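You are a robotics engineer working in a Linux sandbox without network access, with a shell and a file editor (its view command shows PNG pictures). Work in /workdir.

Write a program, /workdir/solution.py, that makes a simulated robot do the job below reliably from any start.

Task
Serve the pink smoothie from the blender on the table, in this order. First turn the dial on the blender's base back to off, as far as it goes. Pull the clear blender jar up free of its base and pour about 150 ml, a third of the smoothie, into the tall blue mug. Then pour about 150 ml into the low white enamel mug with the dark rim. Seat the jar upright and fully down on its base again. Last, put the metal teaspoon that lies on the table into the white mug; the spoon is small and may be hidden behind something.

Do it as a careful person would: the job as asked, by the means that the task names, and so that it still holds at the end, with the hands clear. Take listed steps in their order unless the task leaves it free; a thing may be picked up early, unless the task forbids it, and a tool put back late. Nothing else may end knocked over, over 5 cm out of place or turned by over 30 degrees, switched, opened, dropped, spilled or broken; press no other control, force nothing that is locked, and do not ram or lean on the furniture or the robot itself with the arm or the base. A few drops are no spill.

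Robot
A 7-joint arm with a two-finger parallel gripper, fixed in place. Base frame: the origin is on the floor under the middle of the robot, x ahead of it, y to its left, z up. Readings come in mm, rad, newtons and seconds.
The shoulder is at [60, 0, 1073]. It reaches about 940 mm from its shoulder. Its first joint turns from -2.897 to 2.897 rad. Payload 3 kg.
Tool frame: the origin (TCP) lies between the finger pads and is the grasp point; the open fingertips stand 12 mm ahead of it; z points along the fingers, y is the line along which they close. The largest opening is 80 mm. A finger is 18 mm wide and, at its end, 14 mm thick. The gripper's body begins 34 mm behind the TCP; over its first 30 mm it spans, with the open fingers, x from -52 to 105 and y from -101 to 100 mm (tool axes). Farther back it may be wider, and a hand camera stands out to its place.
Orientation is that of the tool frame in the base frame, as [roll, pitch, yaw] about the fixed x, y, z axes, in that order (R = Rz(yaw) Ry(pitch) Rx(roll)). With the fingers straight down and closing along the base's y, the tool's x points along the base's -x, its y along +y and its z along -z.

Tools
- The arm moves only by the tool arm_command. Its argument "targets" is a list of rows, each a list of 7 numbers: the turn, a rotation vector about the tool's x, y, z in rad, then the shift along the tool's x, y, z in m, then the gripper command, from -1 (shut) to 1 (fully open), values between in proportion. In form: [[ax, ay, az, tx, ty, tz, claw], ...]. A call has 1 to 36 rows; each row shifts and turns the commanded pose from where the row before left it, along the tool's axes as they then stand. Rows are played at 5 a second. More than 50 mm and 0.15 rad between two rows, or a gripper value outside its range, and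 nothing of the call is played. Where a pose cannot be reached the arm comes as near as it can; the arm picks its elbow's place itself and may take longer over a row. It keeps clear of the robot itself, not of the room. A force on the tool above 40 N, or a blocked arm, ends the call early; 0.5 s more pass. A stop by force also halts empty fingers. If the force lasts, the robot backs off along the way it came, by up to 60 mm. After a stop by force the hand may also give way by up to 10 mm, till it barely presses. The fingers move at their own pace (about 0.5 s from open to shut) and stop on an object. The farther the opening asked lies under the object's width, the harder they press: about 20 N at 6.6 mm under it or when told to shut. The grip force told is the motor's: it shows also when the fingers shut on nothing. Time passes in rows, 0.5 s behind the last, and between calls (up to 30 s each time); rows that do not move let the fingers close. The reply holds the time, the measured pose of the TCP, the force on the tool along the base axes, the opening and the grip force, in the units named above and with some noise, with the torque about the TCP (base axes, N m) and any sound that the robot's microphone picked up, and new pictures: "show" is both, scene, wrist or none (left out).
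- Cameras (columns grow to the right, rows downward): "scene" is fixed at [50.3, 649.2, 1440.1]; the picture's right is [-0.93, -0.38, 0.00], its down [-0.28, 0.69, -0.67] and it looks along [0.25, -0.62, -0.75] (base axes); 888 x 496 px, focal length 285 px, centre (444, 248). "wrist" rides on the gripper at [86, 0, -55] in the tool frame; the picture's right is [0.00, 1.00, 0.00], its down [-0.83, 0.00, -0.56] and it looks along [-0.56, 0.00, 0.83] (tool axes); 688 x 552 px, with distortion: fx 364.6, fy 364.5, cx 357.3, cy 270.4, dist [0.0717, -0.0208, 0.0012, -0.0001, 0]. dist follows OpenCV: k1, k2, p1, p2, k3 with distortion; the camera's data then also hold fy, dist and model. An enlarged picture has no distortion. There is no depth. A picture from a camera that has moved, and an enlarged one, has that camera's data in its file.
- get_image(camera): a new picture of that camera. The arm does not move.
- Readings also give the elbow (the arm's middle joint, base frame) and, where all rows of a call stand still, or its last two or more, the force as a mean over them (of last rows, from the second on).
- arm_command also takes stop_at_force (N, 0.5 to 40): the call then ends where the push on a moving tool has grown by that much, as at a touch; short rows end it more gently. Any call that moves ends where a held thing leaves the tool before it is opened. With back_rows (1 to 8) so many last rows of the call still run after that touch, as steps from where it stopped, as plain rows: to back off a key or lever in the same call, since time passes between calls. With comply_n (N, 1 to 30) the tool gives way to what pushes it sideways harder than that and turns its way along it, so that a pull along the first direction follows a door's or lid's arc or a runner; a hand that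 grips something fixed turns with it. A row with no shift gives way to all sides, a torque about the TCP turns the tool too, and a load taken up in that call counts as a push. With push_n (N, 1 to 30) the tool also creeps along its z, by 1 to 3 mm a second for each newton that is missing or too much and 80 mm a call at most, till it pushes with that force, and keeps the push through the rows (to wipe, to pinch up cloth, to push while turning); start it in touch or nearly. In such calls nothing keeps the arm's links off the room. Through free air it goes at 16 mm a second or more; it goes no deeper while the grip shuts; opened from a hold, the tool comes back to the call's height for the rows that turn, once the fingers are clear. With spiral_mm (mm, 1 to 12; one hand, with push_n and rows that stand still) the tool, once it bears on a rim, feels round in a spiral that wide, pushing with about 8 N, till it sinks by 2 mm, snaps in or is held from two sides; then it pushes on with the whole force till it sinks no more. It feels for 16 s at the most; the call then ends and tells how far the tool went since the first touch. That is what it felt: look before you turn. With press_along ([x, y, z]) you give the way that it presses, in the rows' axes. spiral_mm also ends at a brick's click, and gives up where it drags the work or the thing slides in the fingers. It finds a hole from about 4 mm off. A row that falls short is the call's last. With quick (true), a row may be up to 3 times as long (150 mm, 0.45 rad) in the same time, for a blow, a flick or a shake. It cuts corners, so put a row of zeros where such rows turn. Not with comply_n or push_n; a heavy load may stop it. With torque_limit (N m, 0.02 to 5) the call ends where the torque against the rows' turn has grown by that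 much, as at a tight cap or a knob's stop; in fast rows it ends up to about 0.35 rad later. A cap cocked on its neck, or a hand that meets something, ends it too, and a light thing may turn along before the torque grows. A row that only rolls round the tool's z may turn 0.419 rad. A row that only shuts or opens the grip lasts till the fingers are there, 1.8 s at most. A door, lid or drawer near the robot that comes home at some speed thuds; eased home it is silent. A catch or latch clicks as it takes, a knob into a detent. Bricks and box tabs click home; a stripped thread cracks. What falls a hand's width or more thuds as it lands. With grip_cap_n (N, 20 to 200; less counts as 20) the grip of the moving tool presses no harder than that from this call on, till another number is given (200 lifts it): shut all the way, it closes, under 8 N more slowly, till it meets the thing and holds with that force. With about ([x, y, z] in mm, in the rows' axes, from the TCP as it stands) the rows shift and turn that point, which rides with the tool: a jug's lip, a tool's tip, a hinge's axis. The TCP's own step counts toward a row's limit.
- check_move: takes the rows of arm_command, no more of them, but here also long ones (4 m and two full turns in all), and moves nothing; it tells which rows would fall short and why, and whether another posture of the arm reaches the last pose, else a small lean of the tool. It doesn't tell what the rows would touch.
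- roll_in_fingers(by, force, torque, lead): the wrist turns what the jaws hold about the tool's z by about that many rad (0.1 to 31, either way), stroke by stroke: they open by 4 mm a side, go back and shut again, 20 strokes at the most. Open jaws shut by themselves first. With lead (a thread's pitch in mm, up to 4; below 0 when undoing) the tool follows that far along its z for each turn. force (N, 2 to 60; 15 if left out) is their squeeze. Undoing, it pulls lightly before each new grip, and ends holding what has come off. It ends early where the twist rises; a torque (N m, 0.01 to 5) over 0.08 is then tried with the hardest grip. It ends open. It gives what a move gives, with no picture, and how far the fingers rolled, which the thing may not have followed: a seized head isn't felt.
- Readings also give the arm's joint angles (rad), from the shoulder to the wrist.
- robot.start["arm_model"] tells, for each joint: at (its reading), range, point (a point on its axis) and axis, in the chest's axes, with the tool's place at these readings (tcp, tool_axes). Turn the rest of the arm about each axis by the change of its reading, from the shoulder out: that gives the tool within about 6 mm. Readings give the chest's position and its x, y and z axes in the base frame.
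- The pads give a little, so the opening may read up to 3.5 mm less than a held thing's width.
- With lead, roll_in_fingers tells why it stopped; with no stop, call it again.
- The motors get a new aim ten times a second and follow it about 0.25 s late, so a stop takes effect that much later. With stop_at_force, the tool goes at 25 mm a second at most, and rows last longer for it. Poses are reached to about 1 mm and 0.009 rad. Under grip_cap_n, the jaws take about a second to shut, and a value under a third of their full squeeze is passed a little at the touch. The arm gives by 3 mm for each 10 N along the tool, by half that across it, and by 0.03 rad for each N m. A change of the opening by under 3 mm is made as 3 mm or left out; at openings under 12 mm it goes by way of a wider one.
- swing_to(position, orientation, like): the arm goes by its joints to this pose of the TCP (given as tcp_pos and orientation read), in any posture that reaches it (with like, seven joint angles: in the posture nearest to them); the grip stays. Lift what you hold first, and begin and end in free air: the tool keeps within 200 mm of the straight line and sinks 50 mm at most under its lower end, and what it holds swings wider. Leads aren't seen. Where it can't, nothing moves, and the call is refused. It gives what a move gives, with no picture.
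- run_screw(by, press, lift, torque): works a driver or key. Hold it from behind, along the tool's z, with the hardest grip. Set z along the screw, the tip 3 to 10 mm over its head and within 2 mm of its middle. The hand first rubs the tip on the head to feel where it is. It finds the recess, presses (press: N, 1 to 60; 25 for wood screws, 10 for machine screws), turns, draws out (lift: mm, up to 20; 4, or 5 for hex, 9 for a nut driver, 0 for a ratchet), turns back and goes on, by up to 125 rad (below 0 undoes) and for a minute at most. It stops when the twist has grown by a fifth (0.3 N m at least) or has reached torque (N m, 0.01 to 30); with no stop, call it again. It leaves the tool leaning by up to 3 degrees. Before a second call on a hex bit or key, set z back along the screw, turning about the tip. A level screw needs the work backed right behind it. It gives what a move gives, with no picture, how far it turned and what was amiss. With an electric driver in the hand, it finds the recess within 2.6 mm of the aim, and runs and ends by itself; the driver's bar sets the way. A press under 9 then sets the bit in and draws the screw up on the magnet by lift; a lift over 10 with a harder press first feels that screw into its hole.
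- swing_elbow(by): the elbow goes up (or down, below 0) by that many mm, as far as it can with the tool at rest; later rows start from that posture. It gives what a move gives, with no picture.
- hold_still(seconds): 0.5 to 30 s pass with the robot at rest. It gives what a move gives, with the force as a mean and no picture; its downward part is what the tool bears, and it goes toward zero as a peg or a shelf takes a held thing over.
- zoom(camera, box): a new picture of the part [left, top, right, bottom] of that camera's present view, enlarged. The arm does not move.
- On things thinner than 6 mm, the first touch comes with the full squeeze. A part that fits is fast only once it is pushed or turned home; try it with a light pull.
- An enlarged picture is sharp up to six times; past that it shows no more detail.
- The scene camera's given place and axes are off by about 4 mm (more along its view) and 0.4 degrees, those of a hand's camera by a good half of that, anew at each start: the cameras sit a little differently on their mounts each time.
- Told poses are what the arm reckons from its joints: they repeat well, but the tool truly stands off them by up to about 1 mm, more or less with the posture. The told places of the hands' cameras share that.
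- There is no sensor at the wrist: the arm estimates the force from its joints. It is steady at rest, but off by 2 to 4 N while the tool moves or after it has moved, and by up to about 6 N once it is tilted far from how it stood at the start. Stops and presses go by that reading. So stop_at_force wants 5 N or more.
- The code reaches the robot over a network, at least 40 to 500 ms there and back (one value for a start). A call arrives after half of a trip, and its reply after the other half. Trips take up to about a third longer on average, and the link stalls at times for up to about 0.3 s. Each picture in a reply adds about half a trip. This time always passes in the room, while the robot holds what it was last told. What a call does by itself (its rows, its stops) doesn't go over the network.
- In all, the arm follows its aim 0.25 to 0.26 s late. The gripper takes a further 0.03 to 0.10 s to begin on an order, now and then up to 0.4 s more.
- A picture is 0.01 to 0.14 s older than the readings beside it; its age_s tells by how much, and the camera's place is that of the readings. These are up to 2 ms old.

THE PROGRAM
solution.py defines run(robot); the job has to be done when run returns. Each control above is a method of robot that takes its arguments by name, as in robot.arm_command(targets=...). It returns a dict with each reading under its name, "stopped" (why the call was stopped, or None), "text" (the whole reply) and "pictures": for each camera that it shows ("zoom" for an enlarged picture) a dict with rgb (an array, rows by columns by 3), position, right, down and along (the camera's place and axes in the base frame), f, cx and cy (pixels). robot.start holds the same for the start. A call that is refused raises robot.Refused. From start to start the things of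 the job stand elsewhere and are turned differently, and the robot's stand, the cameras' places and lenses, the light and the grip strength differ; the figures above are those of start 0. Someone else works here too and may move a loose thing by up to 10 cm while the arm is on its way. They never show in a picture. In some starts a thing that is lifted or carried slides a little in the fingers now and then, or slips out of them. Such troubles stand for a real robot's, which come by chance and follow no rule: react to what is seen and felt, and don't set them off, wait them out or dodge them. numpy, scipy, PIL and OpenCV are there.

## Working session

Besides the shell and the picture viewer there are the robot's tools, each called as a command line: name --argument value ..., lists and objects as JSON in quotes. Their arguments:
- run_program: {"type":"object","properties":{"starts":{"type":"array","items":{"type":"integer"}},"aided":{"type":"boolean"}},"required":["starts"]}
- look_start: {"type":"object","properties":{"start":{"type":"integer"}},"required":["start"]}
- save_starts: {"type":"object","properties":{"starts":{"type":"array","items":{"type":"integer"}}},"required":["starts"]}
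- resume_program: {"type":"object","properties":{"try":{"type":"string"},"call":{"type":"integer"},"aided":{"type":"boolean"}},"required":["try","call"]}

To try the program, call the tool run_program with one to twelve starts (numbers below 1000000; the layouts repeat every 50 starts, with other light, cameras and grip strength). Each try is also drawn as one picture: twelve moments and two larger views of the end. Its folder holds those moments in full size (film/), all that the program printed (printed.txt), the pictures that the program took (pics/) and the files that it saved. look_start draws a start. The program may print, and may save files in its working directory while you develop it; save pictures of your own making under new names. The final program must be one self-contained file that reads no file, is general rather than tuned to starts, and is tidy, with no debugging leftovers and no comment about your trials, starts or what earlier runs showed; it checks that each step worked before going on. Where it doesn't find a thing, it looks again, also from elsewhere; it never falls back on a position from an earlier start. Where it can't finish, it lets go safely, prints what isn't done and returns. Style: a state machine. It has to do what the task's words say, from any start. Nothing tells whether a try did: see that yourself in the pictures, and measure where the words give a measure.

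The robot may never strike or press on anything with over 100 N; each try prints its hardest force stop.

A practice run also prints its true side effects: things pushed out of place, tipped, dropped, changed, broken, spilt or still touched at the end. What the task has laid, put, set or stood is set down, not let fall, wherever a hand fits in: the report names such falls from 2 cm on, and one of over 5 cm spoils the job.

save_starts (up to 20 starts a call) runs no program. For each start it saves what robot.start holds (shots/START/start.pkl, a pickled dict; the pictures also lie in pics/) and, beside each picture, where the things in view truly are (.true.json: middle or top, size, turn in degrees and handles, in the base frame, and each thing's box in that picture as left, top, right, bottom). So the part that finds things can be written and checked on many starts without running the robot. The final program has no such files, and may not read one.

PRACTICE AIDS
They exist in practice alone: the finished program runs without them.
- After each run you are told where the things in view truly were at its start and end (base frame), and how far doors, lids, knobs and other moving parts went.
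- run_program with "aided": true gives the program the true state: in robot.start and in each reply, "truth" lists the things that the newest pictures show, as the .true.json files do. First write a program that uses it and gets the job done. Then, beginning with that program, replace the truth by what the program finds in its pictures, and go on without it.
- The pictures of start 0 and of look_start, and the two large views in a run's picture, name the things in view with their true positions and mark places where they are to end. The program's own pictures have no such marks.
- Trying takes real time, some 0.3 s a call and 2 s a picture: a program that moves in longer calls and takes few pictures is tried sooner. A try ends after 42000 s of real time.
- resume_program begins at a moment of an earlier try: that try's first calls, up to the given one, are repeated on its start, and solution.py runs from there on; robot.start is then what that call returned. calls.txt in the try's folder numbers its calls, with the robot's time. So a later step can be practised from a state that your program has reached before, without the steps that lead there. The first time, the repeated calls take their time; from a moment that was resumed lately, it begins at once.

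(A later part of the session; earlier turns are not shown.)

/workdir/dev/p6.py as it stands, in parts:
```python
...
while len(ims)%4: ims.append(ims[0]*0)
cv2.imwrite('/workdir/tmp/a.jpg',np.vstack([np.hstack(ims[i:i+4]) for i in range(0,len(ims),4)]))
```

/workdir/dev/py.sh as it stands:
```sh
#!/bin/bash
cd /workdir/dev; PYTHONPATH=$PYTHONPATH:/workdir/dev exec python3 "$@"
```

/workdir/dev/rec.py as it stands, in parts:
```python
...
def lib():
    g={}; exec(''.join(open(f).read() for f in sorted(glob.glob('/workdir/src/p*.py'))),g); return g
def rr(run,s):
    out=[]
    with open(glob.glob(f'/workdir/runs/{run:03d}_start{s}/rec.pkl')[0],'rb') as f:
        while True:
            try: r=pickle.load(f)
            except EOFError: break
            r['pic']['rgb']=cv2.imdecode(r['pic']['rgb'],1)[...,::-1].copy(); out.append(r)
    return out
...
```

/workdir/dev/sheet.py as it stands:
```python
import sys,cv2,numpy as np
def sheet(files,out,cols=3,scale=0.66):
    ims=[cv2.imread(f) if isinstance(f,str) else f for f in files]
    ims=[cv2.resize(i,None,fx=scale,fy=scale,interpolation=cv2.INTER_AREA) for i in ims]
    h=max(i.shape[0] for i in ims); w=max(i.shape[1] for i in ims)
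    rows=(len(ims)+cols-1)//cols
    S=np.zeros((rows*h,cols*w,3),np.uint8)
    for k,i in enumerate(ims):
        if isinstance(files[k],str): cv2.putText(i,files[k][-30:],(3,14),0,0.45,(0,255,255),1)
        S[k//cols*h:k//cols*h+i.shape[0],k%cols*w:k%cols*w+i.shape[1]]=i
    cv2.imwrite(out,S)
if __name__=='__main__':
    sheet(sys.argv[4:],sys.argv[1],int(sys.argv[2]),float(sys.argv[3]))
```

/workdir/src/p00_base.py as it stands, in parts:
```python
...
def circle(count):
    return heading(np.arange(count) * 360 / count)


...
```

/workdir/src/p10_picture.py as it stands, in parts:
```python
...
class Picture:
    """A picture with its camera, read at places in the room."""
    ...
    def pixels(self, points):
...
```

```bash
cd /workdir; cat src/p80_job.py; cat dev/spy.py dev/nopour.py dev/nojar.py dev/peek.py dev/mk.sh dev/rec.py dev/fake.py dev/lg.sh dev/jl.sh dev/show.py
```

```text
# ---------------------------------------------------------------- the job

class State(Enum):
    FIND_BLENDER = auto()
    FIND_MUGS = auto()
    READ_DIAL = auto()
    MAKE_ROOM = auto()
    TURN_DIAL = auto()
    RETURN_MUGS = auto()
    FIND_HANDLE = auto()
    GRIP_JAR = auto()
    LIFT_JAR = auto()
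    POUR = auto()
    SEAT_JAR = auto()
    RELEASE_JAR = auto()
    CHECK_SERVINGS = auto()
    PICK_SPOON = auto()
    DRAG_SPOON = auto()
    PLACE_SPOON = auto()
    CHECK_SPOON = auto()
    GIVE_UP = auto()
    END = auto()


# Where the job goes on after trouble in a state; other states are simply tried again.
AFTER_TROUBLE = {
    State.READ_DIAL: State.FIND_BLENDER,
    State.MAKE_ROOM: State.FIND_MUGS,
    State.TURN_DIAL: State.FIND_MUGS,
    State.GRIP_JAR: State.FIND_HANDLE,
    State.LIFT_JAR: State.SEAT_JAR,
    State.POUR: State.SEAT_JAR,
    State.RELEASE_JAR: State.FIND_HANDLE,
    State.DRAG_SPOON: State.PICK_SPOON,
    State.GIVE_UP: State.END,
}
MOST_VISITS = 12
SIDES = (-45, 45), (-80, 5, 80), (-110, -25, 60)  # from which the blender is viewed, in turn
NEAR_DIAL = 'blender', 'flat things'  # what the hand comes close to while it turns the dial
HAND_ROOM = 12  # left between the hand and a mug while the dial is turned


class Job:
    """One method for each state; each gives the next state."""

    def __init__(self, robot):
        self.room = Room()
        self.arm = Arm(robot, self.room)
        self.table = Table(self.arm)
        self.jar = Jar(self.table)
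        self.spoon = Spoon(self.table)
        self.visits = Counter()
        self.dial_off = False
        self.spoon_in_mug = False

    @property
    def thirsty(self):
        return [mug for mug in self.table.mugs if mug.served < 0.75 * SERVING]

    def find_blender(self):
        sides = SIDES[(self.visits[State.FIND_BLENDER] - 1) % 3]
        known = [] if self.table.blender is None else [self.table.blender]
        for guess in chain(known, self.table.blender_guesses()):
            if self.table.look_at_blender(guess, sides):
                return State.FIND_MUGS
        raise Trouble('the blender is not in sight')

    def find_mugs(self):
        for mug in self.table.mugs[::-1]:
            self.table.find_mug(mug)
        return State.READ_DIAL

    def read_dial(self):
        self.table.read_dial()
        self.dial_off = self.visits[State.TURN_DIAL] > 0 and self.table.dial_angle < 4
        return State.RETURN_MUGS if self.dial_off else State.MAKE_ROOM

    def dial_paths(self):
        return [dial_path(self.table.dial, self.table.dial_angle, slope) for slope in (48, 55)]

    def make_room(self):
        """Sets aside a mug that stands where the hand has to go to turn the dial."""
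        arm, room = self.arm, self.room
        if arm.options(self.dial_paths(), NEAR_DIAL, 30)[1].max() > HAND_ROOM + 2:
            return State.TURN_DIAL
        with room.without('blue'), room.without('white'):
            _, margin, traces = arm.options(self.dial_paths(), NEAR_DIAL, 30)
        if margin.max() < HAND_ROOM + 2:
            raise Trouble('the dial is out of reach')
        hand = arm.kin.spheres(traces[margin.argmax()])[:, arm.kin.hand]
        hand = np.column_stack([hand.reshape(-1, 3), np.tile(arm.kin.radii[arm.kin.hand], len(hand))])
        mug = min(self.table.mugs, key=lambda m: (to_cylinders(hand[:, :3], room.things[m.name]) - hand[:, 3]).min())
        for goal, lift in self.table.parking_places(mug, hand):
            if self.shift_mug(mug, goal, lift):
                return State.MAKE_ROOM
        raise Trouble(f'there is no place for the {mug.name} mug')

    def shift_mug(self, mug, goal, lift):
        """Takes a mug by its rim to a goal, just over the table; tells whether there was room to do so."""
        arm = self.arm
        grips = [(way, side) for way, side in product(arm.rng.uniform(0, 20) + np.arange(0, 360, 20), (1, -1))
                 if mug.handle is None or abs(wrap(way - mug.handle)) > 55]
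        choice = arm.go_to_start([mug_path(mug, goal, *grip, lift) for grip in grips], ignore=(mug.name,), need=10)
        if choice is None:
            return False
        mug.at = self.table.confirm_mug(mug)
        _, pinch, lifted, over_goal, there, clear = mug_path(mug, goal, *grips[choice], lift)
        arm.opening = 30
        try:
            arm.move([moved(pinch, UP * 24)], speed=80)
            self.table.confirm_mug(mug)
            arm.move([pinch], stop_at_force=10)
            if not 2.5 < arm.grip(0) < 10:
                raise Trouble('the fingers missed the rim')
            if mug.home is None:
                mug.home, mug.lift = mug.at, lift
            arm.move([lifted], speed=40)
            arm.move([over_goal], speed=80)
            arm.touch(moved(there, -UP), 20)
        finally:
            arm.grip(30)
            arm.follow([moved(arm.pose, UP * 70)], speed=100)
        mug.at = goal
        self.table.note_mug(mug)
        self.table.find_mug(mug)
        return True

    def turn_dial(self):
        """Pushes the tail of the dial's ridge round with the shut fingers, till the dial meets its stop."""
        arm, paths = self.arm, self.dial_paths()
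        choice = arm.go_to_start(paths, ignore=NEAR_DIAL, need=HAND_ROOM, tries=30)
        if choice is None:
            raise Trouble('there is no room to turn the dial')
        far, near, start, *arc = paths[choice]
        _, up, out = self.table.dial[1].T
        arm.grip(0)
        try:
            arm.move([near], speed=70)
            arm.move([start], stop_at_force=10)
            arm.follow(arc, speed=6, rest=2, stop_at_force=5 + 5 * self.visits[State.TURN_DIAL])
        finally:
            loose = moved(arm.pose, turn(out, 90) @ up * 4)
            arm.follow([loose, moved(loose, out * 25 + UP * 20), far], speed=50)
        return State.READ_DIAL

    def return_mugs(self):
        for mug in self.table.mugs:
            if mug.home is not None:
                self.table.find_mug(mug)
                if apart(mug.at, mug.home) > 12 and not self.shift_mug(mug, mug.home, mug.lift):
                    raise Trouble(f'there is no room to put the {mug.name} mug back')
                if apart(mug.at, mug.home) > 12:
                    raise Trouble(f'the {mug.name} mug is not back in its place')
                mug.home = None
        return State.GRIP_JAR

    def find_handle(self):
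        self.table.find_jar_handle(SIDES[self.visits[State.FIND_HANDLE] % 3])
        return State.GRIP_JAR

    def grip_jar(self):
        for mug in self.thirsty:
            self.table.find_mug(mug)
        self.jar.grip(self.thirsty)
        return State.LIFT_JAR

    def lift_jar(self):
        self.jar.raise_up()
        if not self.jar.check_hold():
            raise Trouble('the jar slid in the fingers')
        return State.POUR if self.thirsty else State.SEAT_JAR

    def pour(self):
        self.jar.pour(self.thirsty[0])
        return State.POUR if self.thirsty else State.SEAT_JAR

    def seat_jar(self):
        jar = self.jar
        if jar.held:
            jar.set_down()
            if jar.in_collar:
                return State.RELEASE_JAR
            if not jar.nearly_lost:
                return State.LIFT_JAR
        jar.let_sink()
        return State.RELEASE_JAR

    def release_jar(self):
        self.jar.release()
        return State.CHECK_SERVINGS if self.jar.seated and not self.thirsty else State.GRIP_JAR

    def check_servings(self):
        for mug in self.table.mugs:
            self.table.find_mug(mug)
            measured = self.table.measure_serving(mug)
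            if measured is not None:
                self.table.smoothie += (mug.served - measured) / 2  # the error may lie in either reckoning
                mug.served = measured
        return State.GRIP_JAR if self.thirsty else State.PICK_SPOON

    def pick_spoon(self):
        self.table.find_spoon()
        return State.PLACE_SPOON if self.spoon.pick() else State.DRAG_SPOON

    def drag_spoon(self):
        self.spoon.drag()
        return State.PICK_SPOON

    def place_spoon(self):
        if not self.spoon.held:
            self.spoon.let_go()
            return State.PICK_SPOON
        self.table.find_mug(self.table.white)
        self.spoon.put_in()
        return State.CHECK_SPOON

    def check_spoon(self):
        self.table.find_mug(self.table.white)
        self.spoon_in_mug = metal_in_smoothie(self.table.close_view, self.table.white) > 25
        return State.END if self.spoon_in_mug else State.PICK_SPOON

    def give_up(self):
        """Puts down what the hand holds, and puts back a mug that was set aside."""
        self.spoon.lay_back()
        if self.jar.gripped:
            self.seat_jar()
            self.jar.release()
        self.return_mugs()
        return State.END

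    def undone(self):
        steps = [('turn the dial off', self.dial_off)]
        steps += [(f'fill the {mug.name} mug', mug not in self.thirsty) for mug in self.table.mugs]
        steps += [(f'put the {mug.name} mug back', mug.home is None) for mug in self.table.mugs]
        steps += [('seat the jar', self.jar.seated), ('put the spoon into the white mug', self.spoon_in_mug)]
        return [step for step, done in steps if not done]


def run(robot):
    job, state = Job(robot), State.FIND_BLENDER
    while state is not State.END:
        job.visits[state] += 1
        if job.visits[state] > MOST_VISITS:
            state = State.GIVE_UP
        try:
            state = getattr(job, state.name.lower())()
        except (Trouble, robot.Refused) as trouble:
            print(f'{state.name}: {trouble}')
            state = AFTER_TROUBLE.get(state, state)
    undone = job.undone()
    print(', '.join(f'{mug.served:.0f} ml in the {mug.name} mug' for mug in job.table.mugs))
    print('Not done: ' + ', '.join(undone) if undone else 'The smoothie is served.')


# ===== development only =====
import os, sys, time, pickle, traceback
np.set_printoptions(suppress=True, precision=1, linewidth=200)
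TRUTH = {}; NOW = {'state': '', 'n': 0, 'job': None}; REC = []
def start_no(): return int(os.getcwd().split('start')[-1])
def true_at(name):
    t = TRUTH.get({'blue': 'tall mug', 'white': 'enamel mug', 'spoon': 'coffee spoon'}[name])
    if t is None: return np.full(3, np.nan)
    c = np.r_[t['centre'][:2], 760.]
    return c if name == 'spoon' else c - heading(t['yaw']) * (t['size'][0] / 2 - (39 if name == 'blue' else 43))
class Spy:
    def __init__(s, robot):
        s._r = robot; s.start = robot.start; s.Refused = robot.Refused; s._t0 = time.time(); s._p = time.process_time()
        for x in robot.start.get('truth') or []: TRUTH[x['name']] = x
    def __getattr__(s, name):
        def call(**k):
            t = time.time(); cpu = time.process_time() - s._p
            if t - s._t0 > LIMIT: raise TimeoutError('real time guard')
            NOW['n'] += 1
            try: r = getattr(s._r, name)(**k)
            except s.Refused as e:
                print('  #%d REFUSED' % NOW['n'], name, str(e)[:160]); s._p = time.process_time(); raise
            for x in r.get('truth') or []: TRUTH[x['name']] = x
            o = '  #%d %s t%.1f real%.0f cpu%.1f' % (NOW['n'], name, r.get('clock', -1), time.time() - s._t0, cpu)
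            if name == 'swing_to': o += ' qerr %.2f' % np.abs(np.array(r['joint angles']) - k['like']).max()
            if name in ('arm_command', 'hold_still'):
                o += ' rows%d p%s F%s w%.1f' % (len(k.get('targets', [])), np.array(r['tcp_pos']), np.array(r['wrist_force']), r['grip_width'])
                o += ''.join(' | ' + l[:110] for l in r['text'].split('\n') if any(w in l for w in ('sound', 'heard', 'short', 'click')))
            if r.get('stopped'): o += ' STOP ' + r['stopped'][:90]
            for cam, p in (r.get('pictures') or {}).items():
                q = dict(p); q['rgb'] = cv2.imencode('.jpg', np.asarray(p['rgb'])[..., ::-1], [1, 96, cv2.IMWRITE_JPEG_SAMPLING_FACTOR, cv2.IMWRITE_JPEG_SAMPLING_FACTOR_444])[1]
                f = sys._getframe(); who = []
                while f and len(who) < 6: who.append(f.f_code.co_name); f = f.f_back
                job = NOW['job']
                with open('rec.pkl', 'ab') as fh:
                    pickle.dump(dict(n=NOW['n'], state=NOW['state'], who=who[2:], pic=q, truth={t['name']: t for t in r.get('truth') or []},
                                     mount=np.median(job.arm.mount_errors, 0), pose=job.arm.pose, blender=job.table.blender,
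                                     mugs={m.name: (m.at, m.handle, m.served) for m in job.table.mugs}, hold=job.jar.hold), fh)
                o += ' ' + '<'.join(who[3:6])
            print(o); s._p = time.process_time()
            return r
        return call
def trace(cls, name, after):
    f = getattr(cls, name)
    def g(self, *a, **k):
        r = f(self, *a, **k)
        try:
            o = after(self, r, *a)
            if not isinstance(o, str): print('   >', name, o)
        except Exception as e: print('   > trace error', name, repr(e))
        return r
    setattr(cls, name, g)
def true_B():
    j = TRUTH['blender jar']; return np.r_[j['centre'][:2], 760] + heading(j['yaw']) * 14.2
def jar_truth():
    j = TRUTH.get('blender jar', {}); return {k: j.get(k) for k in ('centre', 'yaw', 'tilt', 'handles')}
trace(Table, 'look_at_blender', lambda t, r, *a: (r, a[0], t.blender, t.smoothie, t.knobs, t.jar_way, TRUTH and t.blender is not None and t.blender - true_B()))
trace(Table, 'look_at_mug', lambda t, r, m, near: (r, m.name, near, m.at, m.handle, m.at is not None and m.at - true_at(m.name)))
trace(Table, 'read_dial', lambda t, r: (t.dial_angle, t.dial[0], TRUTH.get('blender dial', {}).get('now')))
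trace(Table, 'parking_places', lambda t, r, m, *a: [(g - m.at, l) for g, l in r])
trace(Table, 'look_at_spoon', lambda t, r, near: (r, near, t.spoon, t.spoon and t.spoon[0] - true_at('spoon')))
trace(Jar, 'look', lambda j, r, *a: (j.stands, jar_truth()))
trace(Jar, 'check_hold', lambda j, r: (r, j.hold, j.stance, jar_truth()))
trace(Jar, 'pour_room', lambda j, r, m, *a: (m.name, r.max(), r[0].round() if len(r) == 1 else ''))
def _state(name):
    f = getattr(Job, name)
    def g(self):
        NOW['state'] = name; NOW['job'] = self; print('==', name.upper(), self.arm.state['clock'])
        return f(self)
    setattr(Job, name, g)
LIMIT = 9000
_run = run
def run(robot):
    sys.stdout = open('log.txt', 'w', buffering=1)
    for st in State:
        if st is not State.END: _state(st.name.lower())
    try: _run(Spy(robot))
    except Exception: traceback.print_exc(file=sys.stdout)
trace(Table, 'spot_mug', lambda t, r, p, m, near, reach, *a: [(round(apart(at, near)), round(q, 2)) for at, q in r] if reach < 20 else '')
trace(Table, 'measure_serving', lambda t, r, m: (m.name, 'reckoned %.0f' % m.served, 'measured', r and round(r), 'left %.0f' % t.smoothie))
trace(Spoon, 'go_over', lambda s, r, place: (place, r and r[3][0] - r[2][0], s.table.spoon, r and np.degrees(np.arccos(-r[2][1][2, 2]))))
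trace(Spoon, 'pick', lambda s, r: (r, s.grip, s.arm.width))
trace(Arm, 'touch', lambda a, r, *x: round(r, 1))
trace(Jar, 'tip', lambda j, r, m, *a: (m.name, a, j.stance, m.served))
def _pour(self, mug):
    start = self.stance; ways = start[3] + np.arange(-70, 101, 5)
    margin = self.pour_room(mug, start, self.arm.joints[None], ways)[0]
    if margin.max() < 5: raise Trouble(f'there is no room to pour into the {mug.name} mug')
    margin = np.minimum(margin, np.convolve(np.clip(margin, -20, 35), np.ones(3) / 3, 'same'))
    way = ways[np.argmax(margin - 0.05 * np.abs(ways - start[3]))]
    high = np.r_[mug.at[:2], CARRY_HEIGHT, way, 35]
    self.trail.append(high); self.carry([high]); self.check_hold(); mug.served = 150; self.carry_back()
Jar.pour = _pour
Job.check_servings = lambda self: State.GRIP_JAR if self.thirsty else State.PICK_SPOON
metal_in_smoothie = lambda *a: 100 * (TRUTH['coffee spoon']['centre'][2] > 800)
LIMIT = 3600
Job.grip_jar = lambda self: State.PICK_SPOON
LIMIT = 2400
_follow = Arm.follow
def _peek_follow(self, poses, **k):
    if NOW['state'] == 'place_spoon' and k.get('speed') == 15:
        t = NOW['job'].table
        def peek_white(): return t.spot_mug(self.close_up(t.white.top, 70), t.white, t.white.at, 10, 0.1)
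        peek_white()
    return _follow(self, poses, **k)
Arm.follow = _peek_follow
LIMIT = 14000
#!/bin/bash
# mk.sh [extra files] -> solution.py
cd /workdir; cat src/p*.py "$@" > solution.py; python3 -m pyflakes solution.py 2>/dev/null; python3 -c "import ast;ast.parse(open('solution.py').read())"
import pickle,cv2,numpy as np,glob
from sheet import sheet
def recs(s,run='016'): return pickle.load(open(f'/workdir/keep/{run}_{s}.pkl','rb'))
def nums(run): return sorted(int(f.split('_')[-1][:-4]) for f in glob.glob(f'/workdir/keep/{run}_*.pkl'))
def lab(p,t):
    im=p['rgb'][:,:,::-1].copy(); cv2.putText(im,t,(5,30),0,1,(0,255,255),2); return im
def lib():
    g={}; exec(''.join(open(f).read() for f in sorted(glob.glob('/workdir/src/p*.py'))),g); return g
def rr(run,s):
    out=[]
    with open(glob.glob(f'/workdir/runs/{run:03d}_start{s}/rec.pkl')[0],'rb') as f:
        while True:
            try: r=pickle.load(f)
            except EOFError: break
            r['pic']['rgb']=cv2.imdecode(r['pic']['rgb'],1)[...,::-1].copy(); out.append(r)
    return out
def rs(run): return sorted(int(f.split('start')[-1]) for f in glob.glob(f'/workdir/runs/{run:03d}_start*'))
from rec import *
from data import *
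import time
globals().update(lib())
np.set_printoptions(suppress=True,precision=1,linewidth=200)
class Fake:
    class Refused(Exception): pass
    def __init__(s,d): s.start=d
def world(s):
    d,th=load(s); L=true_places(th)
    if L['blue'] is None or L['white'] is None or L['spoon'] is None: return None
    room=Room(); a=Arm(Fake(d),room); B=L['B']; yaw=L['yaw']
    room.put('blender',*[(B+heading(yaw+45+k)*50,48,0,62) for k in (0,90,180,270)],(B,83,0,85),(B,72,0,108),(B,65,0,156),(B+heading(yaw-90)*86,20,40,82)); room.put('jar',(B,66,135,300),(B,75,300,358),(B+heading(yaw+150)*90,25,180,340)); room.clear_ground('blender',B,95)
    room.clear_ground('dial',B+heading(yaw-90)*150,110); room.clear_ground('handle',B+heading(yaw+150)*400,300)
    blue=Mug('blue',125,39,34.3,5,10,L['blue'],th['tall mug']['yaw']); white=Mug('white',80,43,39,3,12.6,L['white'],th['enamel mug']['yaw'])
    for m in (blue,white): put(room,m)
    return a,room,B,yaw,blue,white,L['spoon']
def put(room,m):
    room.put(m.name,(m.at,m.radius+1,0,m.height),(m.at+heading(m.handle)*58,20,0,m.height-10)); room.clear_ground(m.name,m.at,90)
#!/bin/bash
# lg.sh run start [width] : log without the plain calls
grep -v -E '^  #[0-9]+ (swing_to|get_image|zoom|arm_command|hold_still)[^|]*$' /workdir/runs/$(printf %03d $1)_start$2/log.txt | sed -e 's/np.float64(\([-0-9]*\.[0-9]\)[0-9]*)/\1/g' -e 's/array(\(\[[^]]*\]\))/\1/g' -e 's/,  */, /g' -e 's/\[  */[/g' -e 's/, 760\. *\]/]/g' | cut -c1-${3:-170}
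#!/bin/bash
# jl.sh run start : jar log
grep -E "^[A-Z_]+:|^== |SLIP|> look |> check_hold|STOP|Not done|REFUSED|Error" /workdir/runs/$(printf %03d $1)_start$2/log.txt | sed -n '/GRIP_JAR/,$p' | sed -e 's/array(\(\[[^]]*\]\))/\1/g' -e 's/,  */, /g' -e 's/\[  */[/g' -e "s/, 'handles.*//" -e "s/'centre': //" -e "s/'//g" -e 's/np\.\(True\|False\)_/\1/' | tr '\n' '~' | sed -e 's/\(== [A-Z_]* [0-9.]*\)~/\1 /g' | tr '~' '\n' | cut -c1-${3:-210}
# show.py run cols scale start:n,n,n ...
from rec import *
import sys
run,cols,sc=int(sys.argv[1]),int(sys.argv[2]),float(sys.argv[3]); ims=[]
for a in sys.argv[4:]:
    s,ns=a.split(':'); R=rr(run,s)
    for n in ns.split(','):
        ims+=[lab(r['pic'],f"{s}#{r['n']}") for r in R if (n.isdigit() and r['n']==int(n)) or n in r['who']]
sheet(ims,'../tmp/a.jpg',cols,sc)
```

```bash
cd /workdir; ls runs/028_start2030 runs/028_start2030/film | head -50; sed -n '/PICK_SPOON/,$p' runs/028_start2030/log.txt | head -50 | cut -c1-230; cat runs/028_start2030/printed.txt | tail -40 | cut -c1-400
```

```text
runs/028_start2030:
calls.txt
film
film.png
log.txt
pics
printed.txt
rec.pkl
solution.py

runs/028_start2030/film:
00_0s.png
01_20s.png
02_50s.png
03_68s.png
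04_90s.png
05_115s.png
06_143s.png
07_184s.png
08_232s.png
09_300s.png
10_377s.png
11_468s.png
== PICK_SPOON 238.7
  #128 swing_to t268.3 real5452 cpu26.3 qerr 0.15
  #129 swing_to t270.1 real5455 cpu0.0 qerr 0.04
  #130 get_image t-1.0 real5456 cpu0.0 look_at_spoon<g<<genexpr>
  #131 zoom t-1.0 real5458 cpu0.0 look_at_spoon<g<<genexpr>
  #132 zoom t-1.0 real5461 cpu1.1 look_at_spoon<g<<genexpr>
   > look_at_spoon (True, array([453. , 362.8, 760. ]), (array([453.4, 361.9, 760. ]), np.float64(104.59047182569529)), array([-0.6,  0.9,  0. ]))
  #133 swing_to t277.6 real5470 cpu2.2 qerr 0.01
  #134 arm_command t279.8 real5473 cpu0.0 rows6 p[462.5 324.8 804. ] F[-1.8  2.6  1.2] w29.7
  #135 arm_command t281.3 real5476 cpu0.0 rows1 p[462.9 325.2 802.3] F[-1.1  2.1  3.6] w29.7 STOP stopped in row 1: the force on the tool changed by as much as was asked; the commanded pos
  #136 arm_command t284.6 real5482 cpu0.0 rows11 p[463.7 321.5 924.1] F[-0.3 -1.1 -0.4] w29.7
PICK_SPOON: stopped in row 1: the force on the tool changed by as much as was asked; the commanded pose now lies on the row's line, as far along as the tool got
== PICK_SPOON 284.6
  #137 swing_to t288.2 real5487 cpu0.3 qerr 0.05
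  #138 get_image t-1.0 real5488 cpu0.0 look_at_spoon<g<find_spoon
  #139 zoom t-1.0 real5490 cpu0.0 look_at_spoon<g<find_spoon
  #140 zoom t-1.0 real5494 cpu1.1 look_at_spoon<g<find_spoon
   > look_at_spoon (True, array([453.4, 361.9, 760. ]), (array([453.4, 362. , 760. ]), np.float64(104.60444981547724)), array([-0.6,  1. ,  0. ]))
  #141 swing_to t296.2 real5503 cpu2.6 qerr 0.03
  #142 arm_command t298.6 real5507 cpu0.0 rows7 p[463.1 325.6 804.7] F[-4.1  1.5  3.2] w29.7
  #143 arm_command t300.0 real5510 cpu0.0 rows1 p[463.6 325.4 803.3] F[-1.5  0.8  0.1] w29.7 STOP stopped in row 1: the force on the tool changed by as much as was asked; the commanded pos
  #144 arm_command t303.1 real5515 cpu0.0 rows11 p[462.  322.5 923.2] F[-1.6 -0.7 -1.2] w29.7
PICK_SPOON: stopped in row 1: the force on the tool changed by as much as was asked; the commanded pose now lies on the row's line, as far along as the tool got
== PICK_SPOON 303.1
  #145 swing_to t305.9 real5520 cpu0.3 qerr 0.01
  #146 get_image t-1.0 real5521 cpu0.0 look_at_spoon<g<find_spoon
  #147 zoom t-1.0 real5522 cpu0.0 look_at_spoon<g<find_spoon
  #148 zoom t-1.0 real5527 cpu1.2 look_at_spoon<g<find_spoon
   > look_at_spoon (True, array([453.4, 362. , 760. ]), (array([453.4, 361.9, 760. ]), np.float64(104.63774902733846)), array([-0.6,  0.9,  0. ]))
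  #149 swing_to t313.8 real5538 cpu2.7 qerr 0.02
  #150 arm_command t316.1 real5541 cpu0.0 rows6 p[461.8 324.5 805.5] F[-0.9  0.  -0.3] w29.7 STOP stopped in row 6: the force on the tool passed its limit at 40 N (the readings are from af
  #151 arm_command t319.0 real5546 cpu0.0 rows10 p[463.1 324.  924. ] F[-0.8 -0.6 -1.1] w29.7
PICK_SPOON: stopped in row 6: the force on the tool passed its limit at 40 N (the readings are from after the stop); the commanded pose is now the measured one
== PICK_SPOON 319.0
  #152 swing_to t321.8 real5549 cpu0.3 qerr 0.06
  #153 get_image t-1.0 real5550 cpu0.0 look_at_spoon<g<find_spoon
  #154 zoom t-1.0 real5552 cpu0.0 look_at_spoon<g<find_spoon
  #155 zoom t-1.0 real5556 cpu1.3 look_at_spoon<g<find_spoon
   > look_at_spoon (True, array([453.4, 361.9, 760. ]), (array([453.3, 361.8, 760. ]), np.float64(104.71461877454858)), array([-0.7,  0.8,  0. ]))
  #156 swing_to t329.5 real5566 cpu2.4 qerr 0.02
  #157 arm_command t331.9 real5571 cpu0.0 rows6 p[462.9 325.4 805. ] F[0.3 0.1 0.3] w29.7 STOP stopped in row 6: the force on the tool passed its limit at 40 N (the readings are from af
  #158 arm_command t334.7 real5575 cpu0.0 rows10 p[463.1 323.8 924.4] F[-1.5  0.2 -0.1] w29.7
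PICK_SPOON: stopped in row 6: the force on the tool passed its limit at 40 N (the readings are from after the stop); the commanded pose is now the measured one
== PICK_SPOON 334.7
  #159 swing_to t337.3 real5579 cpu0.3 qerr 0.06
  #160 get_image t-1.0 real5580 cpu0.0 look_at_spoon<g<find_spoon
  #161 zoom t-1.0 real5582 cpu0.0 look_at_spoon<g<find_spoon
  #162 zoom t-1.0 real5586 cpu1.2 look_at_spoon<g<find_spoon
   > look_at_spoon (True, array([453.3, 361.8, 760. ]), (array([453.6, 362. , 760. ]), np.float64(104.97491596683652)), array([-0.4,  1. ,  0. ]))
  #163 swing_to t345.1 real5595 cpu2.4 qerr 0.01
```

```bash
cd /workdir; cat dev/data.py dev/p5.py
```

```text
import pickle,json,numpy as np,glob,os
def load(s):
    d=pickle.load(open(f'/workdir/shots/{s}/start.pkl','rb'))
    th={}
    for c in ['scene','wrist']:
        for t in json.load(open(f'/workdir/shots/{s}/pics/000_{c}.true.json'))['things']:
            th.setdefault(t['name'],dict(t,seen=''))['seen']+=c[0]
    return d,th
def starts(): return sorted(map(int,os.listdir('/workdir/shots')))
from lib0 import hdir,UP
def true_places(th):
    j=th['blender jar']; B=np.r_[j['centre'][:2],760]+hdir(j['yaw'])*14.2
    m=lambda t,r:np.r_[t['centre'][:2],760]-hdir(t['yaw'])*(t['size'][0]/2-r)
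    return dict(B=B,yaw=j['yaw'],blue=m(th['tall mug'],39) if 'tall mug' in th else None,white=m(th['enamel mug'],43) if 'enamel mug' in th else None,spoon=th.get('coffee spoon'))
from fake import *
import sys
class T: pass
def setup(s):
    w=world(s)
    if w is None: return None
    a,room,B,yaw,blue,white,sp=w; t=T(); t.arm,t.room,t.white=a,room,white
    out=heading(yaw-8+180)
    t.clutter_map=lambda c,r,own:(lambda at:((at-B)@out>272)*1.0)
    a.travel=lambda q:True
    S=Spoon(t); S.grips=[g for g in SPOON_GRIPS if S.drop_options(g,4)[1][1].max()>10]
    return a,room,B,out,t,S,sp
def can(a,S,at,way):
    a.room.clear_ground('spoon',at,200)
    return a.options([spoon_pick_path(at,way,g) for g in S.grips],FLAT,24)[1].max()
def solve(a,S,t,at,way):
    o=''
    for k in range(3):
        m=can(a,S,at,way)
        if m>5: return o+'ok%.0f'%m
        t.spoon=at,way
        for place in (SPOON_BOWL,0,-25,-50):
            p=S.go_over(place)
            if p: break
        else: return o+'FAIL'
        o+='drag%d(%.0f,%.0f)>'%(place,apart(p[2][0],p[3][0]),t.spoon[1]-way); at,way=t.spoon
    return o+'LOOP'
if __name__=='__main__':
  rng=np.random.default_rng(0)
  for s in map(int,sys.argv[2:]):
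    w=setup(s)
    if w is None: continue
    a,room,B,out,t,S,sp=w; d,th=load(s); at=np.r_[sp['centre'][:2],760.]; way=th['coffee spoon']['yaw']; t0=time.time()
    res=[solve(a,S,t,at,way)]
    for k in range(int(sys.argv[1])):
        while True:
            a2=at+heading(rng.uniform(0,360))*rng.uniform(40,100); w2=way+rng.uniform(-30,30); P=a2+SPOON_SKIN[:,:3]@turn(UP,-w2)
            if (room.to_things(P)-SPOON_SKIN[:,3]).min()>-3 and ((P-B)@out).max()<285: break
        res.append(solve(a,S,t,a2,w2))
    print(s,len(S.grips),*res,'%.0fs'%(time.time()-t0),flush=True)
```

```bash
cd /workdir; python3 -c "
from PIL import Image
import glob
for f in sorted(glob.glob('runs/028_start2030/film/*')): print(f, Image.open(f).size)
"; grep -n "arm_command\|swing" runs/028_start2030/log.txt | sed -n '/#13[3-6]/p;/#1[6-9][0-9]/p;/#2[0-9][0-9]/p' | cut -c1-110 | head -60; sed -n '130,140p' runs/028_start2030/calls.txt | cut -c1-300
```

```text
runs/028_start2030/film/00_0s.png (640, 400)
runs/028_start2030/film/01_20s.png (640, 400)
runs/028_start2030/film/02_50s.png (640, 400)
runs/028_start2030/film/03_68s.png (640, 400)
runs/028_start2030/film/04_90s.png (640, 400)
runs/028_start2030/film/05_115s.png (640, 400)
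runs/028_start2030/film/06_143s.png (640, 400)
runs/028_start2030/film/07_184s.png (640, 400)
runs/028_start2030/film/08_232s.png (640, 400)
runs/028_start2030/film/09_300s.png (640, 400)
runs/028_start2030/film/10_377s.png (640, 400)
runs/028_start2030/film/11_468s.png (640, 400)
206:  #133 swing_to t277.6 real5470 cpu2.2 qerr 0.01
207:  #134 arm_command t279.8 real5473 cpu0.0 rows6 p[462.5 324.8 804. ] F[-1.8  2.6  1.2] w29.7
208:  #135 arm_command t281.3 real5476 cpu0.0 rows1 p[462.9 325.2 802.3] F[-1.1  2.1  3.6] w29.7 STOP stopped 
209:  #136 arm_command t284.6 real5482 cpu0.0 rows11 p[463.7 321.5 924.1] F[-0.3 -1.1 -0.4] w29.7
248:  #163 swing_to t345.1 real5595 cpu2.4 qerr 0.01
249:  #164 arm_command t347.4 real5599 cpu0.0 rows6 p[463.2 324.5 804.7] F[-1.2  1.2  5.2] w29.7
250:  #165 arm_command t348.8 real5601 cpu0.0 rows1 p[463.1 324.9 802.9] F[-1.8 -0.5  1.2] w29.7 STOP stopped 
251:  #166 arm_command t351.8 real5606 cpu0.0 rows11 p[463.3 322.8 924. ] F[-1.1 -1.  -0.4] w29.7
254:  #167 swing_to t354.5 real5609 cpu0.3 qerr 0.05
259:  #171 swing_to t362.0 real5625 cpu2.3 qerr 0.00
260:  #172 arm_command t364.4 real5629 cpu0.0 rows6 p[463.2 324.  806.1] F[-0.1  0.   0.1] w29.7 STOP stopped 
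261:  #173 arm_command t367.2 real5634 cpu0.0 rows10 p[463.4 325.3 923.5] F[-0.3 -0.6 -0.5] w29.7
264:  #174 swing_to t369.8 real5638 cpu0.3 qerr 0.05
269:  #178 swing_to t377.2 real5654 cpu2.4 qerr 0.01
270:  #179 arm_command t379.5 real5658 cpu0.0 rows7 p[464.2 324.7 805.1] F[-0.9 -0.5  3.7] w29.7
271:  #180 arm_command t381.1 real5661 cpu0.0 rows1 p[464.1 325.8 800.4] F[-0.4  0.5  0.4] w29.7 STOP stopped 
272:  #181 arm_command t384.2 real5666 cpu0.0 rows11 p[464.1 322.3 924.6] F[-0.4  0.3 -0.3] w29.7
275:  #182 swing_to t387.0 real5670 cpu0.3 qerr 0.03
280:  #186 swing_to t394.7 real5685 cpu2.4 qerr 0.02
281:  #187 arm_command t397.1 real5689 cpu0.0 rows7 p[462.8 324.2 805. ] F[-2.9 -0.2  3.1] w29.7
282:  #188 arm_command t398.7 real5692 cpu0.0 rows1 p[462.8 325.8 799.1] F[-0.8 -1.2  0.2] w29.7 STOP stopped 
283:  #189 arm_command t401.7 real5697 cpu0.0 rows11 p[463.  322.9 924.8] F[ 0.8  0.2 -0.3] w29.7
286:  #190 swing_to t404.5 real5700 cpu0.3 qerr 0.06
291:  #194 swing_to t412.1 real5715 cpu2.4 qerr 0.03
292:  #195 arm_command t414.4 real5719 cpu0.0 rows7 p[462.4 325.9 804.3] F[-0.2  1.8  4. ] w29.7
293:  #196 arm_command t415.9 real5721 cpu0.0 rows1 p[463.  325.7 801.2] F[-2.1 -0.7  0.1] w29.7 STOP stopped 
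294:  #197 arm_command t419.0 real5725 cpu0.0 rows11 p[463.2 323.5 924. ] F[-2.4 -1.1 -0.9] w29.7
297:  #198 swing_to t421.7 real5729 cpu0.3 qerr 0.06
302:  #202 swing_to t429.2 real5743 cpu2.3 qerr 0.01
303:  #203 arm_command t431.3 real5746 cpu0.0 rows6 p[464.  325.  804.7] F[-0.7  1.4  3.2] w29.7
304:  #204 arm_command t432.7 real5748 cpu0.0 rows1 p[464.6 325.  802.4] F[-1.8 -0.3  1.6] w29.7 STOP stopped 
305:  #205 arm_command t435.8 real5752 cpu0.0 rows11 p[463.4 321.1 923.6] F[-1.9  0.3  0.2] w29.7
308:  #206 swing_to t438.5 real5756 cpu0.3 qerr 0.05
313:  #210 swing_to t445.9 real5769 cpu2.4 qerr 0.01
314:  #211 arm_command t448.2 real5773 cpu0.0 rows6 p[462.9 324.7 806.2] F[-1.1 -0.3 -0.2] w29.7 STOP stopped 
315:  #212 arm_command t451.1 real5776 cpu0.0 rows10 p[464.  324.3 923.6] F[-2.3 -1.2 -1.2] w29.7
318:  #213 swing_to t453.6 real5780 cpu0.2 qerr 0.05
323:  #217 swing_to t461.1 real5795 cpu2.3 qerr 0.01
324:  #218 arm_command t463.1 real5798 cpu0.0 rows6 p[463.6 324.8 805.1] F[-2.1 -0.3  2.8] w29.7
325:  #219 arm_command t464.7 real5802 cpu0.0 rows1 p[464.  325.1 802.5] F[-2.4  0.4  0.7] w29.7 STOP stopped 
326:  #220 arm_command t467.8 real5807 cpu0.0 rows11 p[464.9 321.7 923.4] F[-2.8 -0.4 -0.5] w29.7
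130 270.5 s get_image
131 271.1 s zoom
132 272.7 s zoom
133 277.6 s swing_to
134 279.8 s arm_command
135 281.3 s arm_command
136 284.6 s arm_command
137 288.2 s swing_to
138 288.5 s get_image
139 289.1 s zoom
140 290.8 s zoom
```

View /workdir/runs/028_start2030/film/09_300s.png

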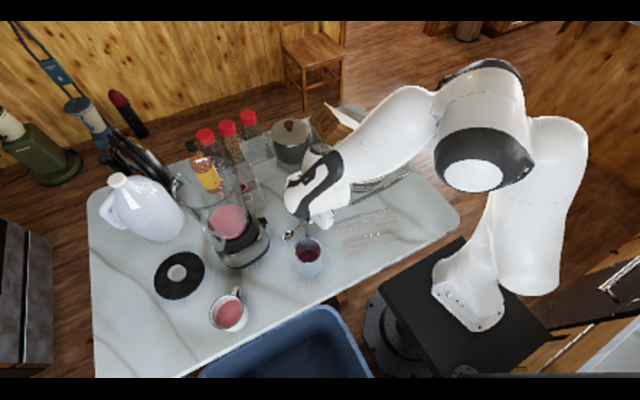

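```bash
cd /workdir; dev/py.sh - <<'E'
from rec import *
globals().update(lib())
R=rr(28,2030)
r=[x for x in R if x['n']==130][0]
p=Picture(r['pic'],mount_error=r['mount'])
im=r['pic']['rgb'][:,:,::-1].copy()
for x in range(300,701,50):
  for y in range(100,601,50):
    u=p.pixels(np.array([x,y,760.]))
    cv2.circle(im,tuple(int(v) for v in u),2,(0,255,255),-1)
    if x%100==0 and y%100==0: cv2.putText(im,f'{x},{y}',tuple(int(v) for v in u),0,0.4,(0,0,255),1)
f=cv2.imread('/workdir/runs/028_start2030/film/09_300s.png')[90:290,220:470]
f=cv2.resize(f,(690,552),interpolation=cv2.INTER_CUBIC)
cv2.imwrite('/workdir/tmp/a.jpg',np.hstack([im,f]))
T={}
for x in R: T.update(x['truth'])
for k,t in T.items(): print(k,t.get('centre'),t.get('size'),t.get('yaw'))
E
```

```text
blender dial [502.0, 463.0, 821.0] None None
blender jar [475.0, 550.0, 1006.0] [177.0, 148.0, 223.0] 7.0
tall mug [336.0, 381.0, 823.0] [117.0, 78.0, 125.0] -26.0
enamel mug [299.0, 642.0, 800.0] [118.0, 86.0, 80.0] -37.0
coffee spoon [454.0, 361.0, 767.0] [140.0, 29.0, 14.0] 105.0
casserole lid [535.0, 65.0, 919.0] [222.0, 222.0, 65.0] 0.0
glass casserole [535.0, 65.0, 828.0] [224.0, 224.0, 126.0] 0.0
ribbed baking dish [540.0, 45.0, 799.0] [250.0, 332.0, 78.0] 2.0
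clear wrap [336.0, 150.0, 763.0] None None
lid [765.0, 565.0, 988.0] [32.0, 32.0, 16.0] 50.0
red cap [858.0, 435.0, 935.0] [56.0, 56.0, 19.0] 8.0
small pot lid [785.0, 225.0, 893.0] [148.0, 148.0, 47.0] 0.0
cordless blender [490.0, 550.0, 838.0] [168.0, 168.0, 156.0] 8.0
blender lid [485.0, 760.0, 777.0] [152.0, 152.0, 34.0] 0.0
white cap [685.0, 765.0, 1029.0] [42.0, 42.0, 13.0] 20.0
clear bag [665.0, 475.0, 808.0] None None
clear food tub [753.0, 372.0, 820.0] [130.0, 100.0, 120.0] 0.0
napkin ring [691.0, 475.0, 777.0] [42.0, 42.0, 30.0] 0.0
steel pot [785.0, 225.0, 817.0] [144.0, 144.0, 115.0] 0.0
gallon jug [680.0, 777.0, 891.0] [152.0, 171.0, 262.0] 20.0
vinegar bottle [765.0, 565.0, 876.0] [68.0, 68.0, 233.0] 50.0
blender seat None [112.0, 112.0] 8.0
```

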